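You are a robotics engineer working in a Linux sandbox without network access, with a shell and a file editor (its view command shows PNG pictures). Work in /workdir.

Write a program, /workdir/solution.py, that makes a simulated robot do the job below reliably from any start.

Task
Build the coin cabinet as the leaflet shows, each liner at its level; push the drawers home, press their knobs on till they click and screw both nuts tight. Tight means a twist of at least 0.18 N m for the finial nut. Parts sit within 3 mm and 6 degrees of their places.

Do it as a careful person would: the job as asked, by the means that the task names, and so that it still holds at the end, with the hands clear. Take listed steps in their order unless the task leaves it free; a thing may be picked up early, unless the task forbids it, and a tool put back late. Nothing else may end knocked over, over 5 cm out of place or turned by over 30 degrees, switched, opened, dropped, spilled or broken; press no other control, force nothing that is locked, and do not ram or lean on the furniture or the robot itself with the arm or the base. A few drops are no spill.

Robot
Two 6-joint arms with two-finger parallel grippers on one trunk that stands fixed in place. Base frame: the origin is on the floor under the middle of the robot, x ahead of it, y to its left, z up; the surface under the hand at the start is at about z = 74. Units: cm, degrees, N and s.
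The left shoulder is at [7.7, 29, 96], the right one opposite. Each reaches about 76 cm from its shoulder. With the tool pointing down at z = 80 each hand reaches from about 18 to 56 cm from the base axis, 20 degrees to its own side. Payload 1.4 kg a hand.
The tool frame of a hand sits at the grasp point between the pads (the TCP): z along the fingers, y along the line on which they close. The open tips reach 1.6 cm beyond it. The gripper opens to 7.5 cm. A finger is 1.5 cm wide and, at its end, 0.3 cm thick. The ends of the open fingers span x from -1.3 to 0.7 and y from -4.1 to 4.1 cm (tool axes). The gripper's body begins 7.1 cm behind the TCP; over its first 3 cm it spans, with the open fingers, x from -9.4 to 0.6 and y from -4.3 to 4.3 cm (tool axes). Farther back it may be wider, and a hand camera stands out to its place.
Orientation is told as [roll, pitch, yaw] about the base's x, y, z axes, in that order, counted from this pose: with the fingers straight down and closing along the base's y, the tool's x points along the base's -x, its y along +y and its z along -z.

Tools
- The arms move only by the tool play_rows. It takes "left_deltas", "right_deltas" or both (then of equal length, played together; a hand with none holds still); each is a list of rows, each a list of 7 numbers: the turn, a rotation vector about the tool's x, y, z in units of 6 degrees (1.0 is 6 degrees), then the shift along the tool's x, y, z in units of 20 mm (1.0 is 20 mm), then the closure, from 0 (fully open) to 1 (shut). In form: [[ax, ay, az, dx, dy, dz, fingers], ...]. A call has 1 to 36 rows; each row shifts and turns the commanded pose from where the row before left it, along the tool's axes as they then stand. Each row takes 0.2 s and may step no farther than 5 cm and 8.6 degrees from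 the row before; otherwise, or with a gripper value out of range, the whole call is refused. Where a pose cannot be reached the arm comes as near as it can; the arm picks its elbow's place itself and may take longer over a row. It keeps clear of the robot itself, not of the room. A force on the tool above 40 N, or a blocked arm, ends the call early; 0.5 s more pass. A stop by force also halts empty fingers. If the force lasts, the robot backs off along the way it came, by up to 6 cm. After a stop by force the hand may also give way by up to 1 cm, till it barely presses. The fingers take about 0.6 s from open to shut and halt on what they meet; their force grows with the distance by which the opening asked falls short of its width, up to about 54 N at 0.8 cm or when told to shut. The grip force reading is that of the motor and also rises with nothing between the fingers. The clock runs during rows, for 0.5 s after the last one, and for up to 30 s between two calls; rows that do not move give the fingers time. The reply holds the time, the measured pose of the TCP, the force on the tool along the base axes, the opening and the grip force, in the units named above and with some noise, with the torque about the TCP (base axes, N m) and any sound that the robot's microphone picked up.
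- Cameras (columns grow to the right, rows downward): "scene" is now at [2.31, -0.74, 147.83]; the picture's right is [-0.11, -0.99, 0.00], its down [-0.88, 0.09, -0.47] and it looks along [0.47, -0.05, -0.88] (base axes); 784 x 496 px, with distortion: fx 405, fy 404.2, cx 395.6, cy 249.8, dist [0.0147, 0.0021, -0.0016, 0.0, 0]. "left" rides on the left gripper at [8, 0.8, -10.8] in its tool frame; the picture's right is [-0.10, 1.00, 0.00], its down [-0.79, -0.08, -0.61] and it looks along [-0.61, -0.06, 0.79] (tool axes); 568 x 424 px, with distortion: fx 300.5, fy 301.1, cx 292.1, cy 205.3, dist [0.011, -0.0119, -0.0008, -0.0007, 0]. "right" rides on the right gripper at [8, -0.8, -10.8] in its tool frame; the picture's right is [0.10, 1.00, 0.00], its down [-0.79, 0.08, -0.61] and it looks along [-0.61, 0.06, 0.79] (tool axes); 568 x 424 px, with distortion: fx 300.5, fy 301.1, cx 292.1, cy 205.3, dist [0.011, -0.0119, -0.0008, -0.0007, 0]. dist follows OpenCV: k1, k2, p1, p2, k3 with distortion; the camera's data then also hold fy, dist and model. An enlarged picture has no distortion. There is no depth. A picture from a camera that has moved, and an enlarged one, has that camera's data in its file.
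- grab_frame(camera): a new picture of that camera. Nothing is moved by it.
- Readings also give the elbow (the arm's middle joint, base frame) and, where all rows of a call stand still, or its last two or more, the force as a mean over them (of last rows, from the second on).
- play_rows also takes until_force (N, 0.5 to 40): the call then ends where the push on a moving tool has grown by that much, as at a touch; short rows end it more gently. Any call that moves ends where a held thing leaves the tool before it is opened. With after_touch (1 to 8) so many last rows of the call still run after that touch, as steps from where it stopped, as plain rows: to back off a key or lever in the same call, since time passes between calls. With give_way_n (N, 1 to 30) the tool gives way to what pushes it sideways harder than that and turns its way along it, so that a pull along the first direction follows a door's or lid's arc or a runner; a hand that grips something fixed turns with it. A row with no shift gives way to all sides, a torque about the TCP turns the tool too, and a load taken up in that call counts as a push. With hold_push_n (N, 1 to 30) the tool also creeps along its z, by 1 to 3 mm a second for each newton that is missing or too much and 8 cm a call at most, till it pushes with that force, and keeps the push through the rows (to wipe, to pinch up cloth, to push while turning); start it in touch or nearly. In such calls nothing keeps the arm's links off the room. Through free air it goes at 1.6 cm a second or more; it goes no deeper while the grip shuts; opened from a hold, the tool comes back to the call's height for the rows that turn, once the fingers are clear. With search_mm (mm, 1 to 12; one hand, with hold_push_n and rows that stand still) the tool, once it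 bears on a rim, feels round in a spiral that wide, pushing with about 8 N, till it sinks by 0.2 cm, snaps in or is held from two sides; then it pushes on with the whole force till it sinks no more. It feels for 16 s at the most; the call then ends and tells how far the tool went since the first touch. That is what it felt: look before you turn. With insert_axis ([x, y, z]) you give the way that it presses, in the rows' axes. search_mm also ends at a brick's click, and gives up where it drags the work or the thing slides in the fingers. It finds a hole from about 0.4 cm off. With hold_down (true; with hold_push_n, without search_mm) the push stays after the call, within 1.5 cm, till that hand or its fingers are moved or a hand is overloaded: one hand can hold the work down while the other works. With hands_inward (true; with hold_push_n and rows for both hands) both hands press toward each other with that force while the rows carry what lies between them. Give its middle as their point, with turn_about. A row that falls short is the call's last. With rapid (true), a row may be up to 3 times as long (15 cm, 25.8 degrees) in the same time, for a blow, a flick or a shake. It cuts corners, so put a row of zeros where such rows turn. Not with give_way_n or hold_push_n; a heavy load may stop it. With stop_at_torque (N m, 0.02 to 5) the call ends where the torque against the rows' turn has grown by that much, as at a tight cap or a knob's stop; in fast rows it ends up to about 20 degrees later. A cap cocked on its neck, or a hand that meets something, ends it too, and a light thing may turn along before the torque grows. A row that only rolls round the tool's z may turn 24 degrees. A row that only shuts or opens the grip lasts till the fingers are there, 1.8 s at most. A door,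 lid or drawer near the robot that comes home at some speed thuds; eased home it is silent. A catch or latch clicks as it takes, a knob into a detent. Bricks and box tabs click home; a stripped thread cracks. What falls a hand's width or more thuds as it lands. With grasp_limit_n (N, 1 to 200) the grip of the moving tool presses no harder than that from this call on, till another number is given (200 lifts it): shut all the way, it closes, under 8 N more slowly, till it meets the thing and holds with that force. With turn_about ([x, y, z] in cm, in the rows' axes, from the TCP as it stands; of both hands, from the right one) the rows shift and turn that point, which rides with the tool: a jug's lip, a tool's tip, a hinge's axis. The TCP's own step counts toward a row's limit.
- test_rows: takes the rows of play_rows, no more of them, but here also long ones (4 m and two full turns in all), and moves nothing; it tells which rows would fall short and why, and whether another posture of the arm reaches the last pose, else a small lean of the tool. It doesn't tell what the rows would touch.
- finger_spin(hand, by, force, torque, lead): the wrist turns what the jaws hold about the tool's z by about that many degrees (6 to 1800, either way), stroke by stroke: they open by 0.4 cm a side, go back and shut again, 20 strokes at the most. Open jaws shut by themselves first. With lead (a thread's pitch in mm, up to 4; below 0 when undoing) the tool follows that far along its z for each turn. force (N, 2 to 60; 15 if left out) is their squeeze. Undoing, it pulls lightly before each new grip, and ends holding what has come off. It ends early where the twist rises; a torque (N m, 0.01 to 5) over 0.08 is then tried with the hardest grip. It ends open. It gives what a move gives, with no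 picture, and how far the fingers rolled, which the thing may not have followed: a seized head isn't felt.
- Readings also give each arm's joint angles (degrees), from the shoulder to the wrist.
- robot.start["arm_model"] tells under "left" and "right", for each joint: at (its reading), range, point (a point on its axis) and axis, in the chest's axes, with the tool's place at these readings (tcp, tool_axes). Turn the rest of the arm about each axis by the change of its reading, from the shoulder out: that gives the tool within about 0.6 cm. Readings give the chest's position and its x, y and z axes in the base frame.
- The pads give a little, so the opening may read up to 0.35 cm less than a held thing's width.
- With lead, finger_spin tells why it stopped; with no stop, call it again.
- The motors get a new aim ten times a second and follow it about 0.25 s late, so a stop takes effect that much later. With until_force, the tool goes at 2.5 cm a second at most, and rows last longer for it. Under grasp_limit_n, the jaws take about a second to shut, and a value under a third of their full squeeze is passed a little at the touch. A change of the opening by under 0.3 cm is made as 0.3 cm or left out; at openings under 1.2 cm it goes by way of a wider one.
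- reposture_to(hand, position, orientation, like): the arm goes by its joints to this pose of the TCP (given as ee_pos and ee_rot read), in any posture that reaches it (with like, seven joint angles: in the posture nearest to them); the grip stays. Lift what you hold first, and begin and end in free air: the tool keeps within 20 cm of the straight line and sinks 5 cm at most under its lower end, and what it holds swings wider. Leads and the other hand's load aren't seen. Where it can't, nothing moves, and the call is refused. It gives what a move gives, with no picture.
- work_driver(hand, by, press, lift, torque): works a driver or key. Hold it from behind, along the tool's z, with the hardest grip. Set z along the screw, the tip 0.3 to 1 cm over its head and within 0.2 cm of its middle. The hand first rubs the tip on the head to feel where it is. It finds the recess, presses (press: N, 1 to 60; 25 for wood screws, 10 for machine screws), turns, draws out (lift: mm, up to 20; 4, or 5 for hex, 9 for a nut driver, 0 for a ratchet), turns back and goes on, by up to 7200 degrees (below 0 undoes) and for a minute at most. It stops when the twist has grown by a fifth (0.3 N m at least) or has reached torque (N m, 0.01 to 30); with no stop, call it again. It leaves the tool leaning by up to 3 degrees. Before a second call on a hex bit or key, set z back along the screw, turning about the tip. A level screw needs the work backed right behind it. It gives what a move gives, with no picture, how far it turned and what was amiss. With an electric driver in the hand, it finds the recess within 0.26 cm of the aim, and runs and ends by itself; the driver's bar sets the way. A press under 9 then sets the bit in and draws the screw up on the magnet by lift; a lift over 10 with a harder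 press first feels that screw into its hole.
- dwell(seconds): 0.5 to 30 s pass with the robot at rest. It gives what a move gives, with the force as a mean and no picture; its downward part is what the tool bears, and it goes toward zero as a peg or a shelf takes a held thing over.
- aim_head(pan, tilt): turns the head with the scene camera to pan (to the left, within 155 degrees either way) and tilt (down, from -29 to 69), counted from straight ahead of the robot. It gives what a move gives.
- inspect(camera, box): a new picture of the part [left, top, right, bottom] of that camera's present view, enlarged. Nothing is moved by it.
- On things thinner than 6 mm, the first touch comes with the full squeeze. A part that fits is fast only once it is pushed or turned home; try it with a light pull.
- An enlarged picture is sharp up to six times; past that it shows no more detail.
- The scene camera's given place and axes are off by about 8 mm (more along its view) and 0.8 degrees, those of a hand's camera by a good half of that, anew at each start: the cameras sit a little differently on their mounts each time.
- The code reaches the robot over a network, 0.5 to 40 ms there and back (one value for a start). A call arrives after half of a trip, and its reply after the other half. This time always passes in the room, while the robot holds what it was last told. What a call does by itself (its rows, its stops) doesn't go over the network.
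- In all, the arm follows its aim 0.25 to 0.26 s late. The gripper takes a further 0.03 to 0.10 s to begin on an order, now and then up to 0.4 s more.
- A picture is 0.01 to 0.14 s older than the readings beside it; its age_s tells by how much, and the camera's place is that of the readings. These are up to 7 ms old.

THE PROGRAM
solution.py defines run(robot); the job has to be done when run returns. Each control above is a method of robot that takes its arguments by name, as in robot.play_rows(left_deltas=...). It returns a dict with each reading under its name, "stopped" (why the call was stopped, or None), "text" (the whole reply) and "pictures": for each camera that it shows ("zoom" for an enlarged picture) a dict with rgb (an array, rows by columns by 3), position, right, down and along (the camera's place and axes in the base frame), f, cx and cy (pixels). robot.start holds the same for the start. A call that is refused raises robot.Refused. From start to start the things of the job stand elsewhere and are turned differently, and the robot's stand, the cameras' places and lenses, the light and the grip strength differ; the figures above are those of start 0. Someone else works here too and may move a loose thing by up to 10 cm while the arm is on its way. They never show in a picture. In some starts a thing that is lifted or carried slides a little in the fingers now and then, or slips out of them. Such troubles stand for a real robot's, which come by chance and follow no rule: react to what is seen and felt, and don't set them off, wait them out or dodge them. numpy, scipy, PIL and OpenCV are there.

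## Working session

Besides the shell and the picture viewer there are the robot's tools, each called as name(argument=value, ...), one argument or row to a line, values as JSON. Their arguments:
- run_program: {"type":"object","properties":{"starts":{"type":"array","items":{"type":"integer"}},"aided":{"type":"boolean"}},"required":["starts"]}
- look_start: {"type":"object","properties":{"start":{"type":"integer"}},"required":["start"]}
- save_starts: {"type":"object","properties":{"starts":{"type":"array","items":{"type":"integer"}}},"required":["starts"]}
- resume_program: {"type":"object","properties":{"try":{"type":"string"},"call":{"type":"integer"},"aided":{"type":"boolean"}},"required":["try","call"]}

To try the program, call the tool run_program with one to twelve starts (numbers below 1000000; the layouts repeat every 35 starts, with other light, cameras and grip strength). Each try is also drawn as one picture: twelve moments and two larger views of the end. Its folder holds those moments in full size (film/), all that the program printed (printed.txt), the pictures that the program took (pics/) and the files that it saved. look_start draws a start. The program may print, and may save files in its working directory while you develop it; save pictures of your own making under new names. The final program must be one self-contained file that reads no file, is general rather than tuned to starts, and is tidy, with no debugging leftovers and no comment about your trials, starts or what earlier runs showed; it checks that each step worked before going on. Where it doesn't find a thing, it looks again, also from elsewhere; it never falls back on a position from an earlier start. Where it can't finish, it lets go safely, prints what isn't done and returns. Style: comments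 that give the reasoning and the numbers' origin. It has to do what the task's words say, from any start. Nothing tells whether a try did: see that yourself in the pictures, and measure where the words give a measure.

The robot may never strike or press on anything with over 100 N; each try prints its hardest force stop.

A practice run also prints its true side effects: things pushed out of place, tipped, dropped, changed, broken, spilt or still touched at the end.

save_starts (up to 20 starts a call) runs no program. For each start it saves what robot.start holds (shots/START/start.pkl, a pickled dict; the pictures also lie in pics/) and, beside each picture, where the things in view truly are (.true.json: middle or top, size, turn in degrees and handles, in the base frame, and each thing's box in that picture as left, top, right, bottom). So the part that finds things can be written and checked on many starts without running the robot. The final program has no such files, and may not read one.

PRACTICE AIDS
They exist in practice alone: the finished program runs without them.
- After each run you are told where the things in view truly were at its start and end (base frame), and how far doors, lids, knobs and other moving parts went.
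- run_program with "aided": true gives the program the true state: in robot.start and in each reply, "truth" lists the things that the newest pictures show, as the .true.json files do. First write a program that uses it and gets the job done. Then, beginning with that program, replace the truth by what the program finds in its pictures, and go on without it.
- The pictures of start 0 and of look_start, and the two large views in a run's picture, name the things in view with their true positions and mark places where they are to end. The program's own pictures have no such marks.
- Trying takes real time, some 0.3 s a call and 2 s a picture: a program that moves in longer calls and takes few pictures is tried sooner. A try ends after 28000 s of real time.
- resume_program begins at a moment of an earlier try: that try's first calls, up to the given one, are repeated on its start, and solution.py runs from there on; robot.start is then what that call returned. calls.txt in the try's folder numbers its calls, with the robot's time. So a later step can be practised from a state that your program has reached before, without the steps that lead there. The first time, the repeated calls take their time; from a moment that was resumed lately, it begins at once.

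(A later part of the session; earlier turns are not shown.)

```bash
cd /workdir; cat src/c_vision.py src/d_kin.py
```

```text
# ---------------------------------------------------------------------------
# Seeing: the known shapes are laid over the pictures and pulled onto the edges in them.
# ---------------------------------------------------------------------------
class Body:
    """A part, a hand or a camera: a pose in its parent's frame and how well that is known."""

    def __init__(self, name, shape=None, T=None, cov=None, parent=None):
        self.name, self.shape, self.parent = name, shape, parent
        self.T = np.eye(4) if T is None else T
        self.cov = spread(1, 3) if cov is None else cov

    @property
    def world(self):
        return self.T if self.parent is None else self.parent.world @ self.T

    def attach(self, parent):
        world = self.world
        self.parent = parent
        self.T = world if parent is None else inv(parent.world) @ world

    def lineage(self):
        return [self] + ([] if self.parent is None else self.parent.lineage())


def camera_pose(picture):
    axes = np.column_stack([picture['right'], picture['down'], picture['along']])
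    return pose(picture['position'], Rotation.from_matrix(axes).as_matrix())


class View:
    """One picture with its lens. The camera is a Body, so that a fit can correct it."""

    def __init__(self, picture, camera):
        self.camera = camera
        self.rgb = np.ascontiguousarray(picture['rgb'])
        self.size = np.array(self.rgb.shape[1::-1])
        self.f = np.array([picture['f'], picture.get('fy', picture['f'])], float)
        self.centre = np.array([picture['cx'], picture['cy']], float) + PIXEL_CENTRE
        self.dist = np.array(picture.get('dist', np.zeros(5)), float)
        # A soft logarithm makes an edge in shadow count like one in the light.
        self.tone = np.log(cv2.GaussianBlur(self.rgb.astype(np.float32), (0, 0), 0.7) + 25.0)
        self.usable = np.zeros(self.rgb.shape[:2], np.uint8)
        self.usable[3:-5, 3:-3] = 1

    def project(self, points):
        """Pixels and depths of points in the base frame."""
        c = at(inv(self.camera.world), points)
        depth = c[..., 2]
        x, y = (np.clip(c[..., i] / np.maximum(depth, 0.1), -2, 2) for i in (0, 1))
        k1, k2, p1, p2, k3 = self.dist
        r2 = np.minimum(x * x + y * y, 2.5)
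        radial = 1 + r2 * (k1 + r2 * (k2 + r2 * k3))
        xd = x * radial + 2 * p1 * x * y + p2 * (r2 + 2 * x * x)
        yd = y * radial + p1 * (r2 + 2 * y * y) + 2 * p2 * x * y
        return np.stack([xd, yd], -1) * self.f + self.centre, depth

    def rays(self, pixels):
        K = np.array([[self.f[0], 0, self.centre[0]], [0, self.f[1], self.centre[1]], [0, 0, 1]])
        xy = cv2.undistortPoints(np.asarray(pixels, float).reshape(-1, 1, 2), K, self.dist)[:, 0]
        return unit(np.c_[xy, np.ones(len(xy))]) @ self.camera.world[:3, :3].T

    def on_level(self, pixels, z):
        """Where the rays through these pixels meet the level z."""
        d, eye = self.rays(pixels), self.camera.world[:3, 3]
        return eye + d * ((z - eye[2]) / d[:, 2:])

    def shows(self, pixels):
        px = np.rint(pixels).astype(int)
        ok = np.all((px >= 0) & (px < self.size), axis=-1)
        px = np.clip(px, 0, self.size - 1)
        return ok & (self.usable[px[..., 1], px[..., 0]] > 0)

    def cover_balls(self, centres, radii):
        pixels, depths = self.project(centres)
        for pixel, depth, radius in zip(pixels, depths, radii):
            if depth > radius:
                # Off the axis a ball's picture is stretched.
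                size = self.f[0] * (radius + 0.25) / depth * math.hypot(1, *(pixel - self.centre) / self.f)
                cv2.circle(self.usable, tuple(int(c) for c in pixel), int(size) + 1, 0, -1)

    def sample(self, image, pixels):
        grid = np.asarray(pixels, np.float32)
        shape = grid.shape[:-1]
        grid = grid.reshape(shape[0], -1, 2)
        out = cv2.remap(image, grid[..., 0], grid[..., 1], cv2.INTER_LINEAR, borderMode=cv2.BORDER_REPLICATE)
        return out.reshape(shape + image.shape[2:])


def hidden(points, eye, bodies):
    """Which points are cut off from the eye by a solid of one of the bodies."""
    out = np.zeros(len(points), bool)
    start = points + 0.04 * unit(eye - points)
    for body in bodies:
        back = inv(body.world)
        p = at(back, start)
        d = at(back, eye) - p
        d[np.abs(d) < 1e-9] = 1e-9
        lo, hi = body.shape.bounds
        a, b = (lo - p) / d, (hi - p) / d
        near = np.flatnonzero(~out & (np.maximum(np.minimum(a, b).max(1), 0) < np.minimum(np.maximum(a, b).min(1), 1)))
        if len(near):
            p, d = p[near, None], d[near, None]
            a, b = (body.shape.lo + 0.005 - p) / d, (body.shape.hi - 0.005 - p) / d
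            out[near] = (np.maximum(np.minimum(a, b).max(2), 0) < np.minimum(np.maximum(a, b).min(2), 1)).any(1)
    return out


class Trace:
    """The visible outline of one body in one view, with the picture's edges across it."""

    def __init__(self, view, body, blockers, reach):
        self.view, self.body, self.reach = view, body, reach
        T, eye = body.world, view.camera.world[:3, 3]
        local, along = body.shape.outline(at(inv(T), eye))
        points = at(T, local)
        px, depth = view.project(points)
        step = view.project(at(T, local + 0.02 * along))[0] - px
        length = np.linalg.norm(step, axis=1)
        per_cm = view.f[0] / np.maximum(depth, 1)
        # Edges seen end on tell nothing, and samples nearer than 3 pixels tell the same.
        keep = (depth > 2) & view.shows(px) & (length > 0.005 * per_cm)
        share = np.minimum(length / 0.02 * body.shape.step / 3.0, 1)
        keep &= np.diff(np.floor(np.cumsum(share)), prepend=0) > 0
        self.index = np.flatnonzero(keep)
        blockers = [b for b in blockers if b is not body or not isinstance(b.shape, Turned)]
        if len(self.index):
            self.index = self.index[~hidden(points[self.index], eye, blockers)]
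        self.local, self.pixels = local[self.index], px[self.index]
        self.count = len(self.index)
        if self.count:
            tangent = unit(step[self.index])
            self.normal = tangent[:, ::-1] * (1, -1)
            if reach:
                self.read_edges(tangent)

    def read_edges(self, tangent):
        view = self.view
        across = np.arange(-self.reach - 3, self.reach + 4)
        line = self.pixels[:, None] + across[:, None] * self.normal[:, None]
        strip = line[:, :, None] + np.arange(-2, 3)[:, None] * tangent[:, None, None]
        tone = view.sample(view.tone, strip).mean(2)
        slope = (tone[:, 2:] - tone[:, :-2]) / 2
        grey = slope.mean(2, keepdims=True)
        # A change of hue counts more than one of brightness, which grain and shadows also make.
        power = np.sqrt(grey[..., 0] ** 2 + 2 * ((slope - grey) ** 2).sum(2))
        left, mid, right = power[:, 1:-3], power[:, 2:-2], power[:, 3:-1]
        crisp = mid - 0.7 * np.minimum(power[:, :-4], power[:, 4:])
        peak = (mid > left) & (mid >= right) & view.shows(line[:, 3:-3])
        self.strength = np.where(peak, np.clip((crisp - 0.006) / 0.03, 0, 1), 0)
        self.offset = across[3:-3] + 0.5 * (left - right) / np.minimum(left - 2 * mid + right, -1e-9) * peak

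    def moved(self):
        """How far each sample now lies across its edge from where the picture was read."""
        return ((self.view.project(at(self.body.world, self.local))[0] - self.pixels) * self.normal).sum(1)

    def slopes(self, free):
        """Derivatives of moved() by the twists of the free bodies."""
        view = self.view
        points = at(self.body.world, self.local)
        cam = view.camera.world
        c = at(inv(cam), points)
        n = self.normal * view.f
        g = (np.c_[n, -(n * c[:, :2]).sum(1) / c[:, 2]] / c[:, 2:]) @ cam[:3, :3].T
        J = np.zeros((self.count, 6 * len(free)))
        carried, carrying = self.body.lineage(), view.camera.lineage()
        for i, body in enumerate(free):
            sign = (body in carried) - (body in carrying)
            if sign:
                axes = np.eye(3) if body.parent is None else body.parent.world[:3, :3]
                J[:, 6 * i:6 * i + 6] = sign * np.c_[g @ axes, np.cross(points - body.world[:3, 3], g) @ axes]
        return J

    def match(self, width):
        """Per sample, the way to the likeliest edge within about width pixels, and its weight."""
        way = self.offset - self.moved()[:, None]
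        merit = self.strength * np.exp(-0.5 * (way / width) ** 2)
        best = merit.argmax(1)
        rows = np.arange(self.count)
        return way[rows, best], merit[rows, best]


def coarse_search(traces, free, prior, rng):
    """The twist, drawn from the prior, under which most samples fall on edges."""
    J = np.vstack([t.slopes(free) for t in traces])
    reach = traces[0].reach
    strength = np.vstack([t.strength for t in traces]).astype(np.float32)
    pick = rng.permutation(len(J))[:500]
    J, strength = J[pick], strength[pick]
    root = np.linalg.cholesky(prior)
    # Search along the few directions of the prior that move the outline most.
    _, gain, basis = np.linalg.svd(J @ root / math.sqrt(len(J)), full_matrices=False)
    basis = basis[gain > 0.5]
    if not len(basis):
        return np.zeros(len(prior))
    gain = gain[:len(basis)]
    A = (J @ root @ basis.T).astype(np.float32)
    rows = np.arange(len(J))[:, None] * (2 * reach + 3)
    draws = rng.normal(size=(len(basis), 2500)) * 1.3
    draws[:, 0] = 0
    for width in np.geomspace(max(reach / 8, 1.2), 1.0, 5):
        ridge = np.zeros_like(strength)
        for k in range(-int(3 * width), int(3 * width) + 1):
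            moved = np.roll(strength, k, 1)
            moved[:, :max(k, 0)] = moved[:, moved.shape[1] + min(k, 0):] = 0
            ridge = np.maximum(ridge, moved * math.exp(-0.5 * (k / width) ** 2))
        ridge = np.pad(ridge, ((0, 0), (1, 1))).ravel()
        cols = np.clip(np.rint(A @ draws.astype(np.float32)).astype(int) + reach + 1, 0, 2 * reach + 2)
        score = ridge[rows + cols].mean(0) - 0.002 * (draws ** 2).sum(0)
        elite = draws[:, np.argsort(-score)[:40]]
        draws = np.repeat(elite, 25, 1)
        draws += rng.normal(size=draws.shape) * np.minimum(0.7 * width / gain, 0.6)[:, None]
        draws[:, ::25] = elite
    return root @ basis.T @ elite[:, 0]


def fit(views, seen, free, blockers, searches=None):
    """Correct the poses of the free bodies so that the seen ones lie on the views' edges.

    searches lists pairs like (seen, free) for which a coarse search comes first. Returns for
    each seen body the share of its visible outline that found an edge and the number of
    samples that did. Each free body gets its new covariance as .found_cov.
    """
    rng = np.random.default_rng(0)
    start = [b.T.copy() for b in free]

    def prior(bodies):
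        return block_diag(*[b.cov + 1e-12 * np.eye(6) for b in bodies])

    def trace(bodies, reach):
        traces = [Trace(v, b, blockers, reach) for v in views for b in bodies]
        return [t for t in traces if t.count >= 3]

    def apply(bodies, twist):
        for i, body in enumerate(bodies):
            body.T = nudged(body.T, twist[6 * i:6 * i + 6])

    for shown, moved in [(seen, free)] if searches is None else searches:
        traces = trace(shown, 0)
        if traces:
            J = np.vstack([t.slopes(moved) for t in traces])
            doubt = np.percentile(np.sqrt(((J @ prior(moved)) * J).sum(1)), 85)
            if doubt > 1.0:
                traces = trace(shown, int(np.clip(3 * doubt + 2, 5, 70)))
                apply(moved, coarse_search(traces, moved, prior(moved), rng))
    info = np.linalg.inv(prior(free))
    for widths in ((2.5, 2.0, 1.5), (1.5, 1.0, 1.0, 0.8, 0.8)):
        traces = trace(seen, 6)
        for width in widths:
            off = np.concatenate([gap(b.T, T) for b, T in zip(free, start)])
            H, pull = info.copy(), -info @ off
            for t in traces:
                way, weight = t.match(width)
                J = t.slopes(free)
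                # Neighbouring samples share their errors: a trace counts as 40 samples at most.
                weight = weight * min(1, 40 / t.count) / EDGE_NOISE ** 2
                H += J.T @ (J * weight[:, None])
                pull += J.T @ (way * weight)
            apply(free, np.linalg.solve(H, pull))
    cov = np.linalg.inv(H)
    for i, body in enumerate(free):
        body.found_cov = cov[6 * i:6 * i + 6, 6 * i:6 * i + 6]
    return support(traces, seen)


def support(traces, seen):
    hits = {body: [0.0, 0] for body in seen}
    for t in traces:
        way, weight = t.match(1.0)
        hits[t.body][0] += ((np.abs(way) < 1.2) & (weight > 0.15)).sum()
        hits[t.body][1] += t.count
    return {body: (good / max(total, 1), int(good)) for body, (good, total) in hits.items()}
# ---------------------------------------------------------------------------
# The arm's geometry, reduced from robot.start["arm_model"]. Joint vectors here are
# (azimuth, shoulder, elbow, wrist pitch, wrist yaw, roll) in degrees, the last two
# counted from a straight wrist with the camera under it. All functions take many at once.
# ---------------------------------------------------------------------------
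SHOULDER_OUT, UPPER_ARM, FOREARM, FOREARM_BEND, WRIST_LINK = 2.0, 26.4, 25.22, 13.76, 7.4
TCP_FROM_WRIST = np.array([4.4, 0.0, 16.64])
JOINT_LOW = np.array([-100, -88, 2, -88, -88, -118.0])
JOINT_HIGH = np.array([100, 118, 175, 88, 88, 118.0])


def skeleton(q, base):
    """Shoulder, elbow, forearm's end, wrist centre and wrist motor as (..., 5, 3), and the tool's pose."""
    azimuth, shoulder, elbow, pitch, yaw, roll = np.moveaxis(np.radians(q), -1, 0)[..., None]
    out = np.cos(azimuth) * EX + np.sin(azimuth) * EY
    across = np.cos(azimuth) * EY - np.sin(azimuth) * EX

    def leaning(angle):
        return np.sin(angle) * out + np.cos(angle) * EZ

    link, under = leaning(shoulder + elbow + pitch), leaning(shoulder + elbow + pitch + np.pi / 2)
    steps = [base + SHOULDER_OUT * out, UPPER_ARM * leaning(shoulder),
             FOREARM * leaning(shoulder + elbow - math.radians(FOREARM_BEND)), WRIST_LINK * link, -4.5 * under]
    joints = np.cumsum(np.stack(steps, -2), -2)
    z = np.cos(yaw) * link + np.sin(yaw) * across
    side = np.cos(yaw) * across - np.sin(yaw) * link
    T = np.zeros(np.shape(q)[:-1] + (4, 4))
    T[..., :3, 0] = np.cos(roll) * under + np.sin(roll) * side
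    T[..., :3, 1] = np.cos(roll) * side - np.sin(roll) * under
    T[..., :3, 2] = z
    T[..., :3, 3] = joints[..., 3, :] + T[..., :3, :3] @ TCP_FROM_WRIST
    T[..., 3, 3] = 1
    return joints, T


def posture(T, base, offsets=0):
    """Joint readings for tool poses, and how many degrees they keep from the limits (< 0: beyond)."""
    x, z = T[..., :3, 0], T[..., :3, 2]
    wrist = T[..., :3, 3] - T[..., :3, :3] @ TCP_FROM_WRIST - base
    azimuth = np.arctan2(wrist[..., 1], wrist[..., 0])
    c, s = np.cos(azimuth), np.sin(azimuth)
    yaw = np.arcsin(np.clip(c * z[..., 1] - s * z[..., 0], -1, 1))
    lean = np.arctan2(c * z[..., 0] + s * z[..., 1], z[..., 2]) % (2 * np.pi)
    x_out, x_across = c * x[..., 0] + s * x[..., 1], c * x[..., 1] - s * x[..., 0]
    x_link = np.sin(lean) * x_out + np.cos(lean) * x[..., 2]
    roll = np.arctan2(np.cos(yaw) * x_across - np.sin(yaw) * x_link, np.cos(lean) * x_out - np.sin(lean) * x[..., 2])
    r = np.hypot(wrist[..., 0], wrist[..., 1]) - SHOULDER_OUT - WRIST_LINK * np.sin(lean)
    h = wrist[..., 2] - WRIST_LINK * np.cos(lean)
    cos_bend = (r * r + h * h - UPPER_ARM ** 2 - FOREARM ** 2) / (2 * UPPER_ARM * FOREARM)
    bend = np.arccos(np.clip(cos_bend, -1, 1))
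    shoulder = np.arctan2(r, h) - np.arctan2(FOREARM * np.sin(bend), UPPER_ARM + FOREARM * np.cos(bend))
    elbow = bend + math.radians(FOREARM_BEND)
    q = np.degrees(np.stack([azimuth, shoulder, elbow, lean - shoulder - elbow, yaw, roll], -1)) - offsets
    slack = np.minimum(q - JOINT_LOW, JOINT_HIGH - q).min(-1)
    # Near full stretch a centimetre of reach counts like 5 degrees of a joint.
    return q, np.minimum(slack, 5 * (UPPER_ARM + FOREARM - np.hypot(r, h)))


def line(A, B, step=1.0, angle=5.0):
    """Poses from A (left out) straight to B, no farther apart than step (cm) and angle."""
    distance, turned = apart(A, B)
    n = max(1, math.ceil(distance / step), math.ceil(turned / angle))
    d = gap(B, A)
    return [nudged(A, d * i / n) for i in range(1, n + 1)]
```

```bash
cd /workdir; cat src/f_plan.py src/g_arm.py
```

```text
# ---------------------------------------------------------------------------
# Keeping clear: the arm is a cloud of balls (x, y, z, radius), the room a set of boxes.
# The hand's sizes come from the data sheet and from its outline in the head's camera.
# ---------------------------------------------------------------------------
FULL_OPENING, FINGERTIP = 7.5, 1.6
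# A finger is a wedge with a flat inner face. Per z of the tool: x from, x to, thickness.
FINGER = np.array([(-6.5, -9.4, 1.0, 2.7), (-5, -9.2, 0.9, 2.4), (-4, -6.2, 0.85, 2.0), (-3, -4.6, 0.8, 1.5),
                   (-1.5, -3.2, 0.72, 0.9), (0, -2.1, 0.68, 0.55), (FINGERTIP, -0.8, 0.65, 0.3)])
TRAVEL_MARGIN = 1.3     # cm; the soft arm trails its path by up to a centimetre
JOINT_REACH = np.array([0.75, 0.75, 0.65, 0.4, 0.3, 0.2])    # cm that a degree of each joint moves the hand


def finger_balls():
    balls = []
    for z in 1.45 - np.cumsum(np.r_[0, np.linspace(0.3, 0.8, 14)]):
        lo, hi, thickness = (np.interp(z, FINGER[:, 0], FINGER[:, k]) for k in (1, 2, 3))
        r = thickness / 2
        balls += [(x, r, z, r) for x in spaced(lo + r, hi - r, max(0.5, 1.5 * r))]
        if r > 0.4:
            balls += [(x, thickness - 0.2, z, 0.2) for x in (lo + 0.2, hi - 0.2)]
    return np.array(balls)


def palm_balls():
    rail = [(x, y, -7.5, 1.25) for x in spaced(-8.5, 0.2, 1.5) for y in spaced(-3.6, 3.6, 1.5)]
    motor = [(-4.4, 0, z, 3.1) for z in (-10.5, -12.5, -14.5)] + [(-8.2, y, -9.6, 1.7) for y in both(0.7)]
    camera = [(x, 0, -12.3, 1.9) for x in (0, 2.2, 4.4, 6.6)] + [(9.0, y, -12.1, 2.1) for y in both(0.8)]
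    return np.array(rail + motor + camera)


FINGER_BALLS, PALM_BALLS = finger_balls(), palm_balls()
# The links' balls as weights on the skeleton's points, and their radii with a margin.
LINK_WEIGHTS = np.vstack([np.linspace(a, b, n + 1)[1:] for a, b, n in zip(np.eye(5), np.eye(5)[1:], (6, 7, 2, 1))])
LINK_RADII = np.repeat([5.0, 4.8, 4.2, 4.0], (6, 7, 2, 1))


def hand_balls(opening):
    finger = FINGER_BALLS + (0, opening / 2, 0, 0)
    return np.vstack([finger, finger * (1, -1, 1, 1), PALM_BALLS])


def skin(body, frame):
    """Points on the faces of the body's boxes, as balls in the given frame."""
    points = []
    for lo, hi in zip(body.shape.lo, body.shape.hi):
        grid = np.stack(np.meshgrid(*[spaced(a, b, 1.2) for a, b in zip(lo, hi)]), -1).reshape(-1, 3)
        points.append(grid[((grid == lo) | (grid == hi)).any(1)])
    points = at(inv(frame) @ body.world, np.vstack(points))
    return np.c_[points, np.zeros(len(points))]


def placed(balls, T):
    """The balls' centres at each of the poses, as (poses, balls, 3)."""
    return balls[:, :3] @ np.swapaxes(T[:, :3, :3], 1, 2) + T[:, None, :3, 3]


def clearance(centres, radii, bodies, cap=TRAVEL_MARGIN):
    """For each set of centres, the least gap between its balls and the bodies, up to cap."""
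    points, radius = centres.reshape(-1, 3), np.tile(radii, len(centres))
    low, high = np.ascontiguousarray(points.T) - radius - cap, np.ascontiguousarray(points.T) + radius + cap
    lowest, highest = low.min(1), high.max(1)
    gaps = np.full(len(points), cap)
    for body in bodies:
        T = body.world
        box = at(T, body.shape.corners)
        lo, hi = box.min(0), box.max(0)
        if np.all(lowest < hi) and np.all(highest > lo):
            near = np.flatnonzero(np.all(low < hi[:, None], 0) & np.all(high > lo[:, None], 0))
            if len(near):
                distance = box_distance(at(inv(T), points[near]), body.shape.lo, body.shape.hi).min(1)
                gaps[near] = np.minimum(gaps[near], distance - radius[near])
    return gaps.reshape(centres.shape[:2]).min(1)


class Limb:
    """An arm's geometry, with what the cameras have shown about the errors of its readings.

    The errors are a twist of the arm's base (cm, radians), a fixed offset of each joint and a
    second offset of each that changes as the arm moves (degrees). Postures are readings.
    """
    DRIFT = np.array([0.08, 0.12, 0.12, 0.35, 0.35, 0.35])

    def __init__(self, side):
        self.side, self.base = side, np.array([6.0, 30.0 * side, 96.0])
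        self.errors = np.zeros(18)
        self.doubt = block_diag(spread((1.2, 1.2, 0.6), 0.8), np.diag(np.r_[[0.5] * 3, [2.5] * 3, self.DRIFT] ** 2))
        self.q, self.opening, self.other = np.zeros(6), FULL_OPENING, None

    def mounting(self, errors):
        return nudged(pose(self.base), errors[:6]) @ pose(-self.base)

    def forward(self, q, errors=None):
        """The skeleton's points and the tool's pose as they truly are at the readings q."""
        errors = self.errors if errors is None else errors
        joints, T = skeleton(q + errors[6:12] + errors[12:], self.base)
        return at(self.mounting(errors), joints), self.mounting(errors) @ T

    def backward(self, T):
        return posture(inv(self.mounting(self.errors)) @ T, self.base, self.errors[6:12] + self.errors[12:])

    def balls(self):
        """The whole arm where it is now, without the small balls of the fingers' upper corners."""
        joints, T = self.forward(self.q)
        hand = hand_balls(self.opening)
        hand = hand[hand[:, 3] != 0.2]
        return np.vstack([at(T, hand[:, :3]), LINK_WEIGHTS @ joints]), np.r_[hand[:, 3], LINK_RADII]

    def room(self, q, bodies, opening, cargo=None, wary=True):
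        """The clearance at each posture from the bodies and, if wary, from the other arm."""
        joints, T = self.forward(q)
        hand = hand_balls(opening) if cargo is None else np.vstack([hand_balls(opening), cargo])
        centres, radii = np.hstack([placed(hand, T), LINK_WEIGHTS @ joints]), np.r_[hand[:, 3], LINK_RADII]
        room = clearance(centres, radii, bodies)
        if wary:
            theirs, sizes = self.other.balls()
            reach = radii + sizes.max() + TRAVEL_MARGIN
            i, j = np.nonzero(np.all((centres > theirs.min(0) - reach[:, None]) & (centres < theirs.max(0) + reach[:, None]), 2))
            if len(i):
                np.minimum.at(room, i, (cdist(centres[i, j], theirs) - sizes).min(1) - radii[j] - 0.7)
        return room

    def route(self, goal, bodies, opening, cargo=None, upright=None):
        """Postures that lead from here to the goal through free air, or None.

        upright is a direction in the tool's frame that has to stay within 25 degrees of straight up.
        """
        ends = np.array([self.q, goal])
        end_places, end_room = self.forward(ends)[1][:, :3, 3], self.room(ends, bodies, opening, cargo)

        def free(q):
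            T = self.forward(q)[1]
            # The full margin is asked for only away from the two ends, which may be tight.
            need = np.minimum((end_room + 0.25 * cdist(T[:, :3, 3], end_places)).min(1), TRAVEL_MARGIN) - 0.05
            level = upright is None or (T[:, 2, :3] @ upright > math.cos(math.radians(25)))
            return (self.room(q, bodies, opening, cargo) >= need) & level

        def passable(a, b):
            q = spaced(a * JOINT_REACH, b * JOINT_REACH, 0.8) / JOINT_REACH
            return free(q[2::5] if len(q) > 2 else q).all() and free(q).all()

        rng, nodes, tried = np.random.default_rng(0), ends, {(0, 1): passable(*ends)}
        if tried[0, 1]:
            return ends
        for scatter in (0, 8, 15, 25, 35):
            q = ends[0] + np.linspace(0, 1, 7 if scatter == 0 else 30)[:, None] * (ends[1] - ends[0])
            q = np.clip(q + scatter * rng.normal(size=q.shape), JOINT_LOW + 3, JOINT_HIGH - 3)
            T = self.forward(q)[1]
            if upright is not None:
                T = np.array([pose(A[:3, 3], shortest_turn(A[:3, :3] @ upright, EZ) @ A[:3, :3]) for A in T])
            q, slack = self.backward(np.vstack([shifted(T, rise * EZ) for rise in (0, 2, 4, 7, 11, 16)]))
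            q = q[slack > 2]
            nodes = np.vstack([nodes, q[free(q)]]) if len(q) else nodes
            cost = cdist(nodes * JOINT_REACH, nodes * JOINT_REACH) + 2
            for _ in range(60):
                for (i, j), good in tried.items():
                    cost[i, j] = cost[j, i] = cost[i, j] if good else np.inf
                before = dijkstra(cost, indices=1, return_predecessors=True)[1]
                if before[0] < 0:
                    break
                way = [0]
                while way[-1] != 1:
                    way.append(before[way[-1]])
                for leg in zip(way, way[1:]):
                    if leg not in tried:
                        tried[leg] = passable(*nodes[list(leg)])
                    if not tried[leg]:
                        break
                else:
                    return nodes[way]
        return None
# ---------------------------------------------------------------------------
# Driving an arm
# ---------------------------------------------------------------------------
class Trouble(Exception):
    """Something did not go as planned; the step may be tried again."""


def finger_outline():
    """The edges of the open fingers that the hand's own camera sees against the room."""
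    s = Shape()
    s.step = 0.1
    inner = [(-3.933, 0, -3), (-2.987, 0, -1.5), (-2.06, 0, 0), (-0.652, 0, 1.6), (0.519, 0, 1.6)]
    outer = [(0.519 + 0.046 * (FINGERTIP - z), y, z) for z, y in
             ((1.6, 0.203), (0.3, 0.412), (-1, 0.557), (-2.3, 0.981), (-3.6, 1.481), (-4.9, 1.949))]
    for hand, chain in itertools.product(both(1), (inner, outer)):
        points = (np.array(chain) + (0, 3.805, 0)) * (1, hand, 1)
            s.edge(a, b)
    return s


def read_pose(reply, name):
    R = Rotation.from_euler('xyz', reply[name + '_ee_rot'], degrees=True).as_matrix()
    return pose(reply[name + '_ee_pos'], R @ np.diag([-1.0, 1, -1]))


class Arm(Limb):
    # N m for each degree by which a joint is held off its aim, from pressing on the table.
    STIFFNESS = np.array([5.0, 6.0, 5.0, 0.5, 0.32, 0.19])

    def __init__(self, robot, name, side):
        super().__init__(side)
        self.robot, self.name, self.held, self.closure = robot, name, None, 0.0
        self.tool = Body(name + ' hand')
        self.q = self.aim = posture(read_pose(robot.start, name), self.base)[0]
        self.read(robot.start)
        # The camera's true place on the hand shows in where it sees the fingers.
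        picture = robot.start['pictures'][name]
        self.camera = Body(name + ' camera', None, inv(read_pose(robot.start, name)) @ camera_pose(picture),
                           spread(0.5, 0.5), self.tool)
        dark = np.clip(picture['rgb'].max(2, keepdims=True), 55, 120).repeat(3, 2)
        fit([View({**picture, 'rgb': dark}, self.camera)], [Body('fingers', finger_outline(), parent=self.tool)],
            [self.camera], [])

    def read(self, reply):
        q = posture(read_pose(reply, self.name), self.base)[0]
        kept = np.r_[np.ones(12), np.full(6, math.exp(-np.abs(q - self.q) @ JOINT_REACH / 40))]
        self.errors = self.errors * kept
        self.doubt = self.doubt * np.outer(kept, kept) + np.diag((1 - kept ** 2) * np.r_[np.zeros(12), self.DRIFT ** 2])
        self.q, self.opening = q, reply[self.name + '_opening']
        self.force = np.array(reply.get(self.name + '_mean force', reply[self.name + '_wrist_force']))
        self.torque = np.array(reply[self.name + '_torque'])
        self.tool.T = self.forward(q)[1]

    def expect(self):
        """Make ready for a fit: how unsure the hand's pose is. Returns its slopes by the errors."""
        T = self.tool.T = self.forward(self.q)[1]
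        J = np.array([gap(self.forward(self.q, self.errors + 1e-4 * e)[1], T) for e in np.eye(18)]).T / 1e-4
        self.doubt[12:, 12:] += np.diag((0.25 * self.DRIFT) ** 2)
        self.tool.cov = J @ self.doubt @ J.T
        return J

    def learn(self, J):
        """Carry the pose that a fit found for the hand over into the errors (a Kalman step)."""
        gain = self.doubt @ J.T @ np.linalg.inv(self.tool.cov)
        self.errors = self.errors + gain @ gap(self.tool.T, self.forward(self.q)[1])
        self.doubt = self.doubt - gain @ (self.tool.cov - self.tool.found_cov) @ gain.T
        self.tool.T = self.forward(self.q)[1]

    def view(self, points=None):
        """A picture from the hand's camera, enlarged round the points if there are any."""
        if points is None:
            view = self.wide = View(self.robot.grab_frame(camera=self.name)['pictures'][self.name], self.camera)
        else:
            view = enlarged(self.robot, self.name, self.wide, points)
        solids = [corners((-9.4, -4.5, -8.5), (1.1, 4.5, -6.5))]
        for hand, pair in itertools.product(both(1), zip(FINGER, FINGER[1:])):
            solids.append([(x, hand * (self.opening / 2 + y), z) for z, lo, hi, t in pair for x in (lo, hi) for y in (0, t)])
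        for solid in solids:
            fill_hull(view.usable, view.project(at(self.tool.T, solid))[0], 0)
        view.usable = cv2.erode(view.usable, np.ones((5, 5)))
        view.cover_balls(*self.other.balls())
        return view

    def rows(self, aims):
        T = skeleton(np.vstack([self.aim, aims]), self.base)[1]
        steps = [inv(A) @ B for A, B in zip(T, T[1:])]
        self.aim = np.array(aims[-1])
        return [[float(v) for v in (*np.degrees(rotvec(D)) / 6, *D[:3, 3] / 2, self.closure)] for D in steps]

    def heed(self, reply):
        """Take in the readings after a move; a move that was stopped is trouble."""
        self.read(reply)
        self.other.read(reply)
        if reply['stopped']:
            self.aim = self.q
            raise Trouble(f'the {self.name} arm {reply["stopped"]}')
        return reply

    def play(self, aims, **options):
        for i in range(0, len(aims), 36):
            self.heed(self.robot.play_rows(**{self.name + '_deltas': self.rows(aims[i:i + 36])}, **options))

    def paced(self, way, speed):
        """Aims, one a row, that run from the present aim through the postures at speed (cm/s)."""
        way = np.vstack([self.aim, way])
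        fine = np.vstack([way[:1]] + [np.linspace(a, b, 2 + int(np.abs(b - a).max()))[1:] for a, b in zip(way, way[1:])])
        T = skeleton(fine, self.base)[1]
        shift = np.linalg.norm(np.diff(T[:, :3, 3], axis=0), axis=1)
        angle = np.degrees(Rotation.from_matrix(T[1:, :3, :3] @ np.swapaxes(T[:-1, :3, :3], 1, 2)).magnitude())
        # A row lasts 0.2 s and may turn by 8.6 degrees. The first and last rows are shorter.
        clock = np.r_[0, np.cumsum(np.maximum(shift / (0.2 * speed), angle / min(8, speed)) + 1e-9)]
        for n in itertools.count(1):
            share = np.minimum(1, np.minimum(np.arange(1, n + 1), np.arange(n, 0, -1)) / 2.5)
            if share.sum() >= clock[-1]:
                times = np.cumsum(share) * clock[-1] / share.sum()
                return np.array([np.interp(times, clock, joint) for joint in fine.T]).T

    def follow(self, way, speed=18):
        """Run through the postures in free air."""
        # At rest in free air a joint stays within its friction of the aim; if not, the aim is misjudged.
        if np.any(np.abs(self.aim - self.q) > (0.7, 0.9, 0.9, 1.5, 1.5, 1.5)):
            self.aim = self.q
        self.play(self.paced(way, speed))

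    def reach(self, poses):
        q, slack = self.backward(np.array(poses))
        if np.min(slack) < -1:
            raise Trouble(f'the {self.name} arm cannot reach there')
        return q

    def slide(self, T, speed=6):
        """Go straight to the pose, keeping the lag by which the arm now trails its aim."""
        self.play(self.paced(self.reach(line(self.tool.T, T)) + self.aim - self.q, speed))

    def miss(self, T, points):
        """How far the worst of the points (in the tool's frame) lies from where T would put it."""
        return np.linalg.norm(at(T, points) - at(self.tool.T, points), axis=1).max()

    def settle(self, T, points=((0, 0, 1.6), (0, 0, -2), (-2, 0, 0)), within=0.07, tries=6):
        """Creep onto the pose. The joints stick and slip by a millimetre, so this takes a few goes."""
        if self.miss(T, points) > 0.5:
            self.slide(T)
        for _ in range(tries):
            if self.miss(T, points) < within:
                break
            self.play(self.paced([self.aim + 0.7 * (self.reach(T) - self.q)], 6))

    def lead(self, force, point):
        """By how much the aim has to lead for the hand to exert the force (N) at a point."""
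        T, local = self.tool.T, at(inv(self.tool.T), point)
        moves = (at_many(self.forward(self.q + 1e-3 * np.eye(6))[1], local) - at(T, local)) / math.radians(1e-3)
        return moves @ force / 100 / self.STIFFNESS

    def open_to(self, opening, **options):
        self.closure = float(np.clip(1 - opening / FULL_OPENING, 0, 1))
        self.play([self.aim], **options)


def at_many(T, point):
    return T[:, :3, :3] @ point + T[:, :3, 3]


def enlarged(robot, name, view, points):
    """A new picture of that part of the view in which the points lie."""
    pixels = np.clip(view.project(np.asarray(points))[0], 0, view.size)
    middle, span = (pixels.max(0) + pixels.min(0)) / 2, np.ptp(pixels, axis=0)
    # Enlarging stays sharp up to six times.
    half = view.size * np.clip((span / view.size).max() + 0.02, 1 / 6, 1) / 2
    middle = np.clip(middle, half, view.size - half)
    box = [int(c) for c in (*(middle - half), *(middle + half))]
    return View(robot.inspect(camera=name, box=box)['pictures']['zoom'], view.camera)
```

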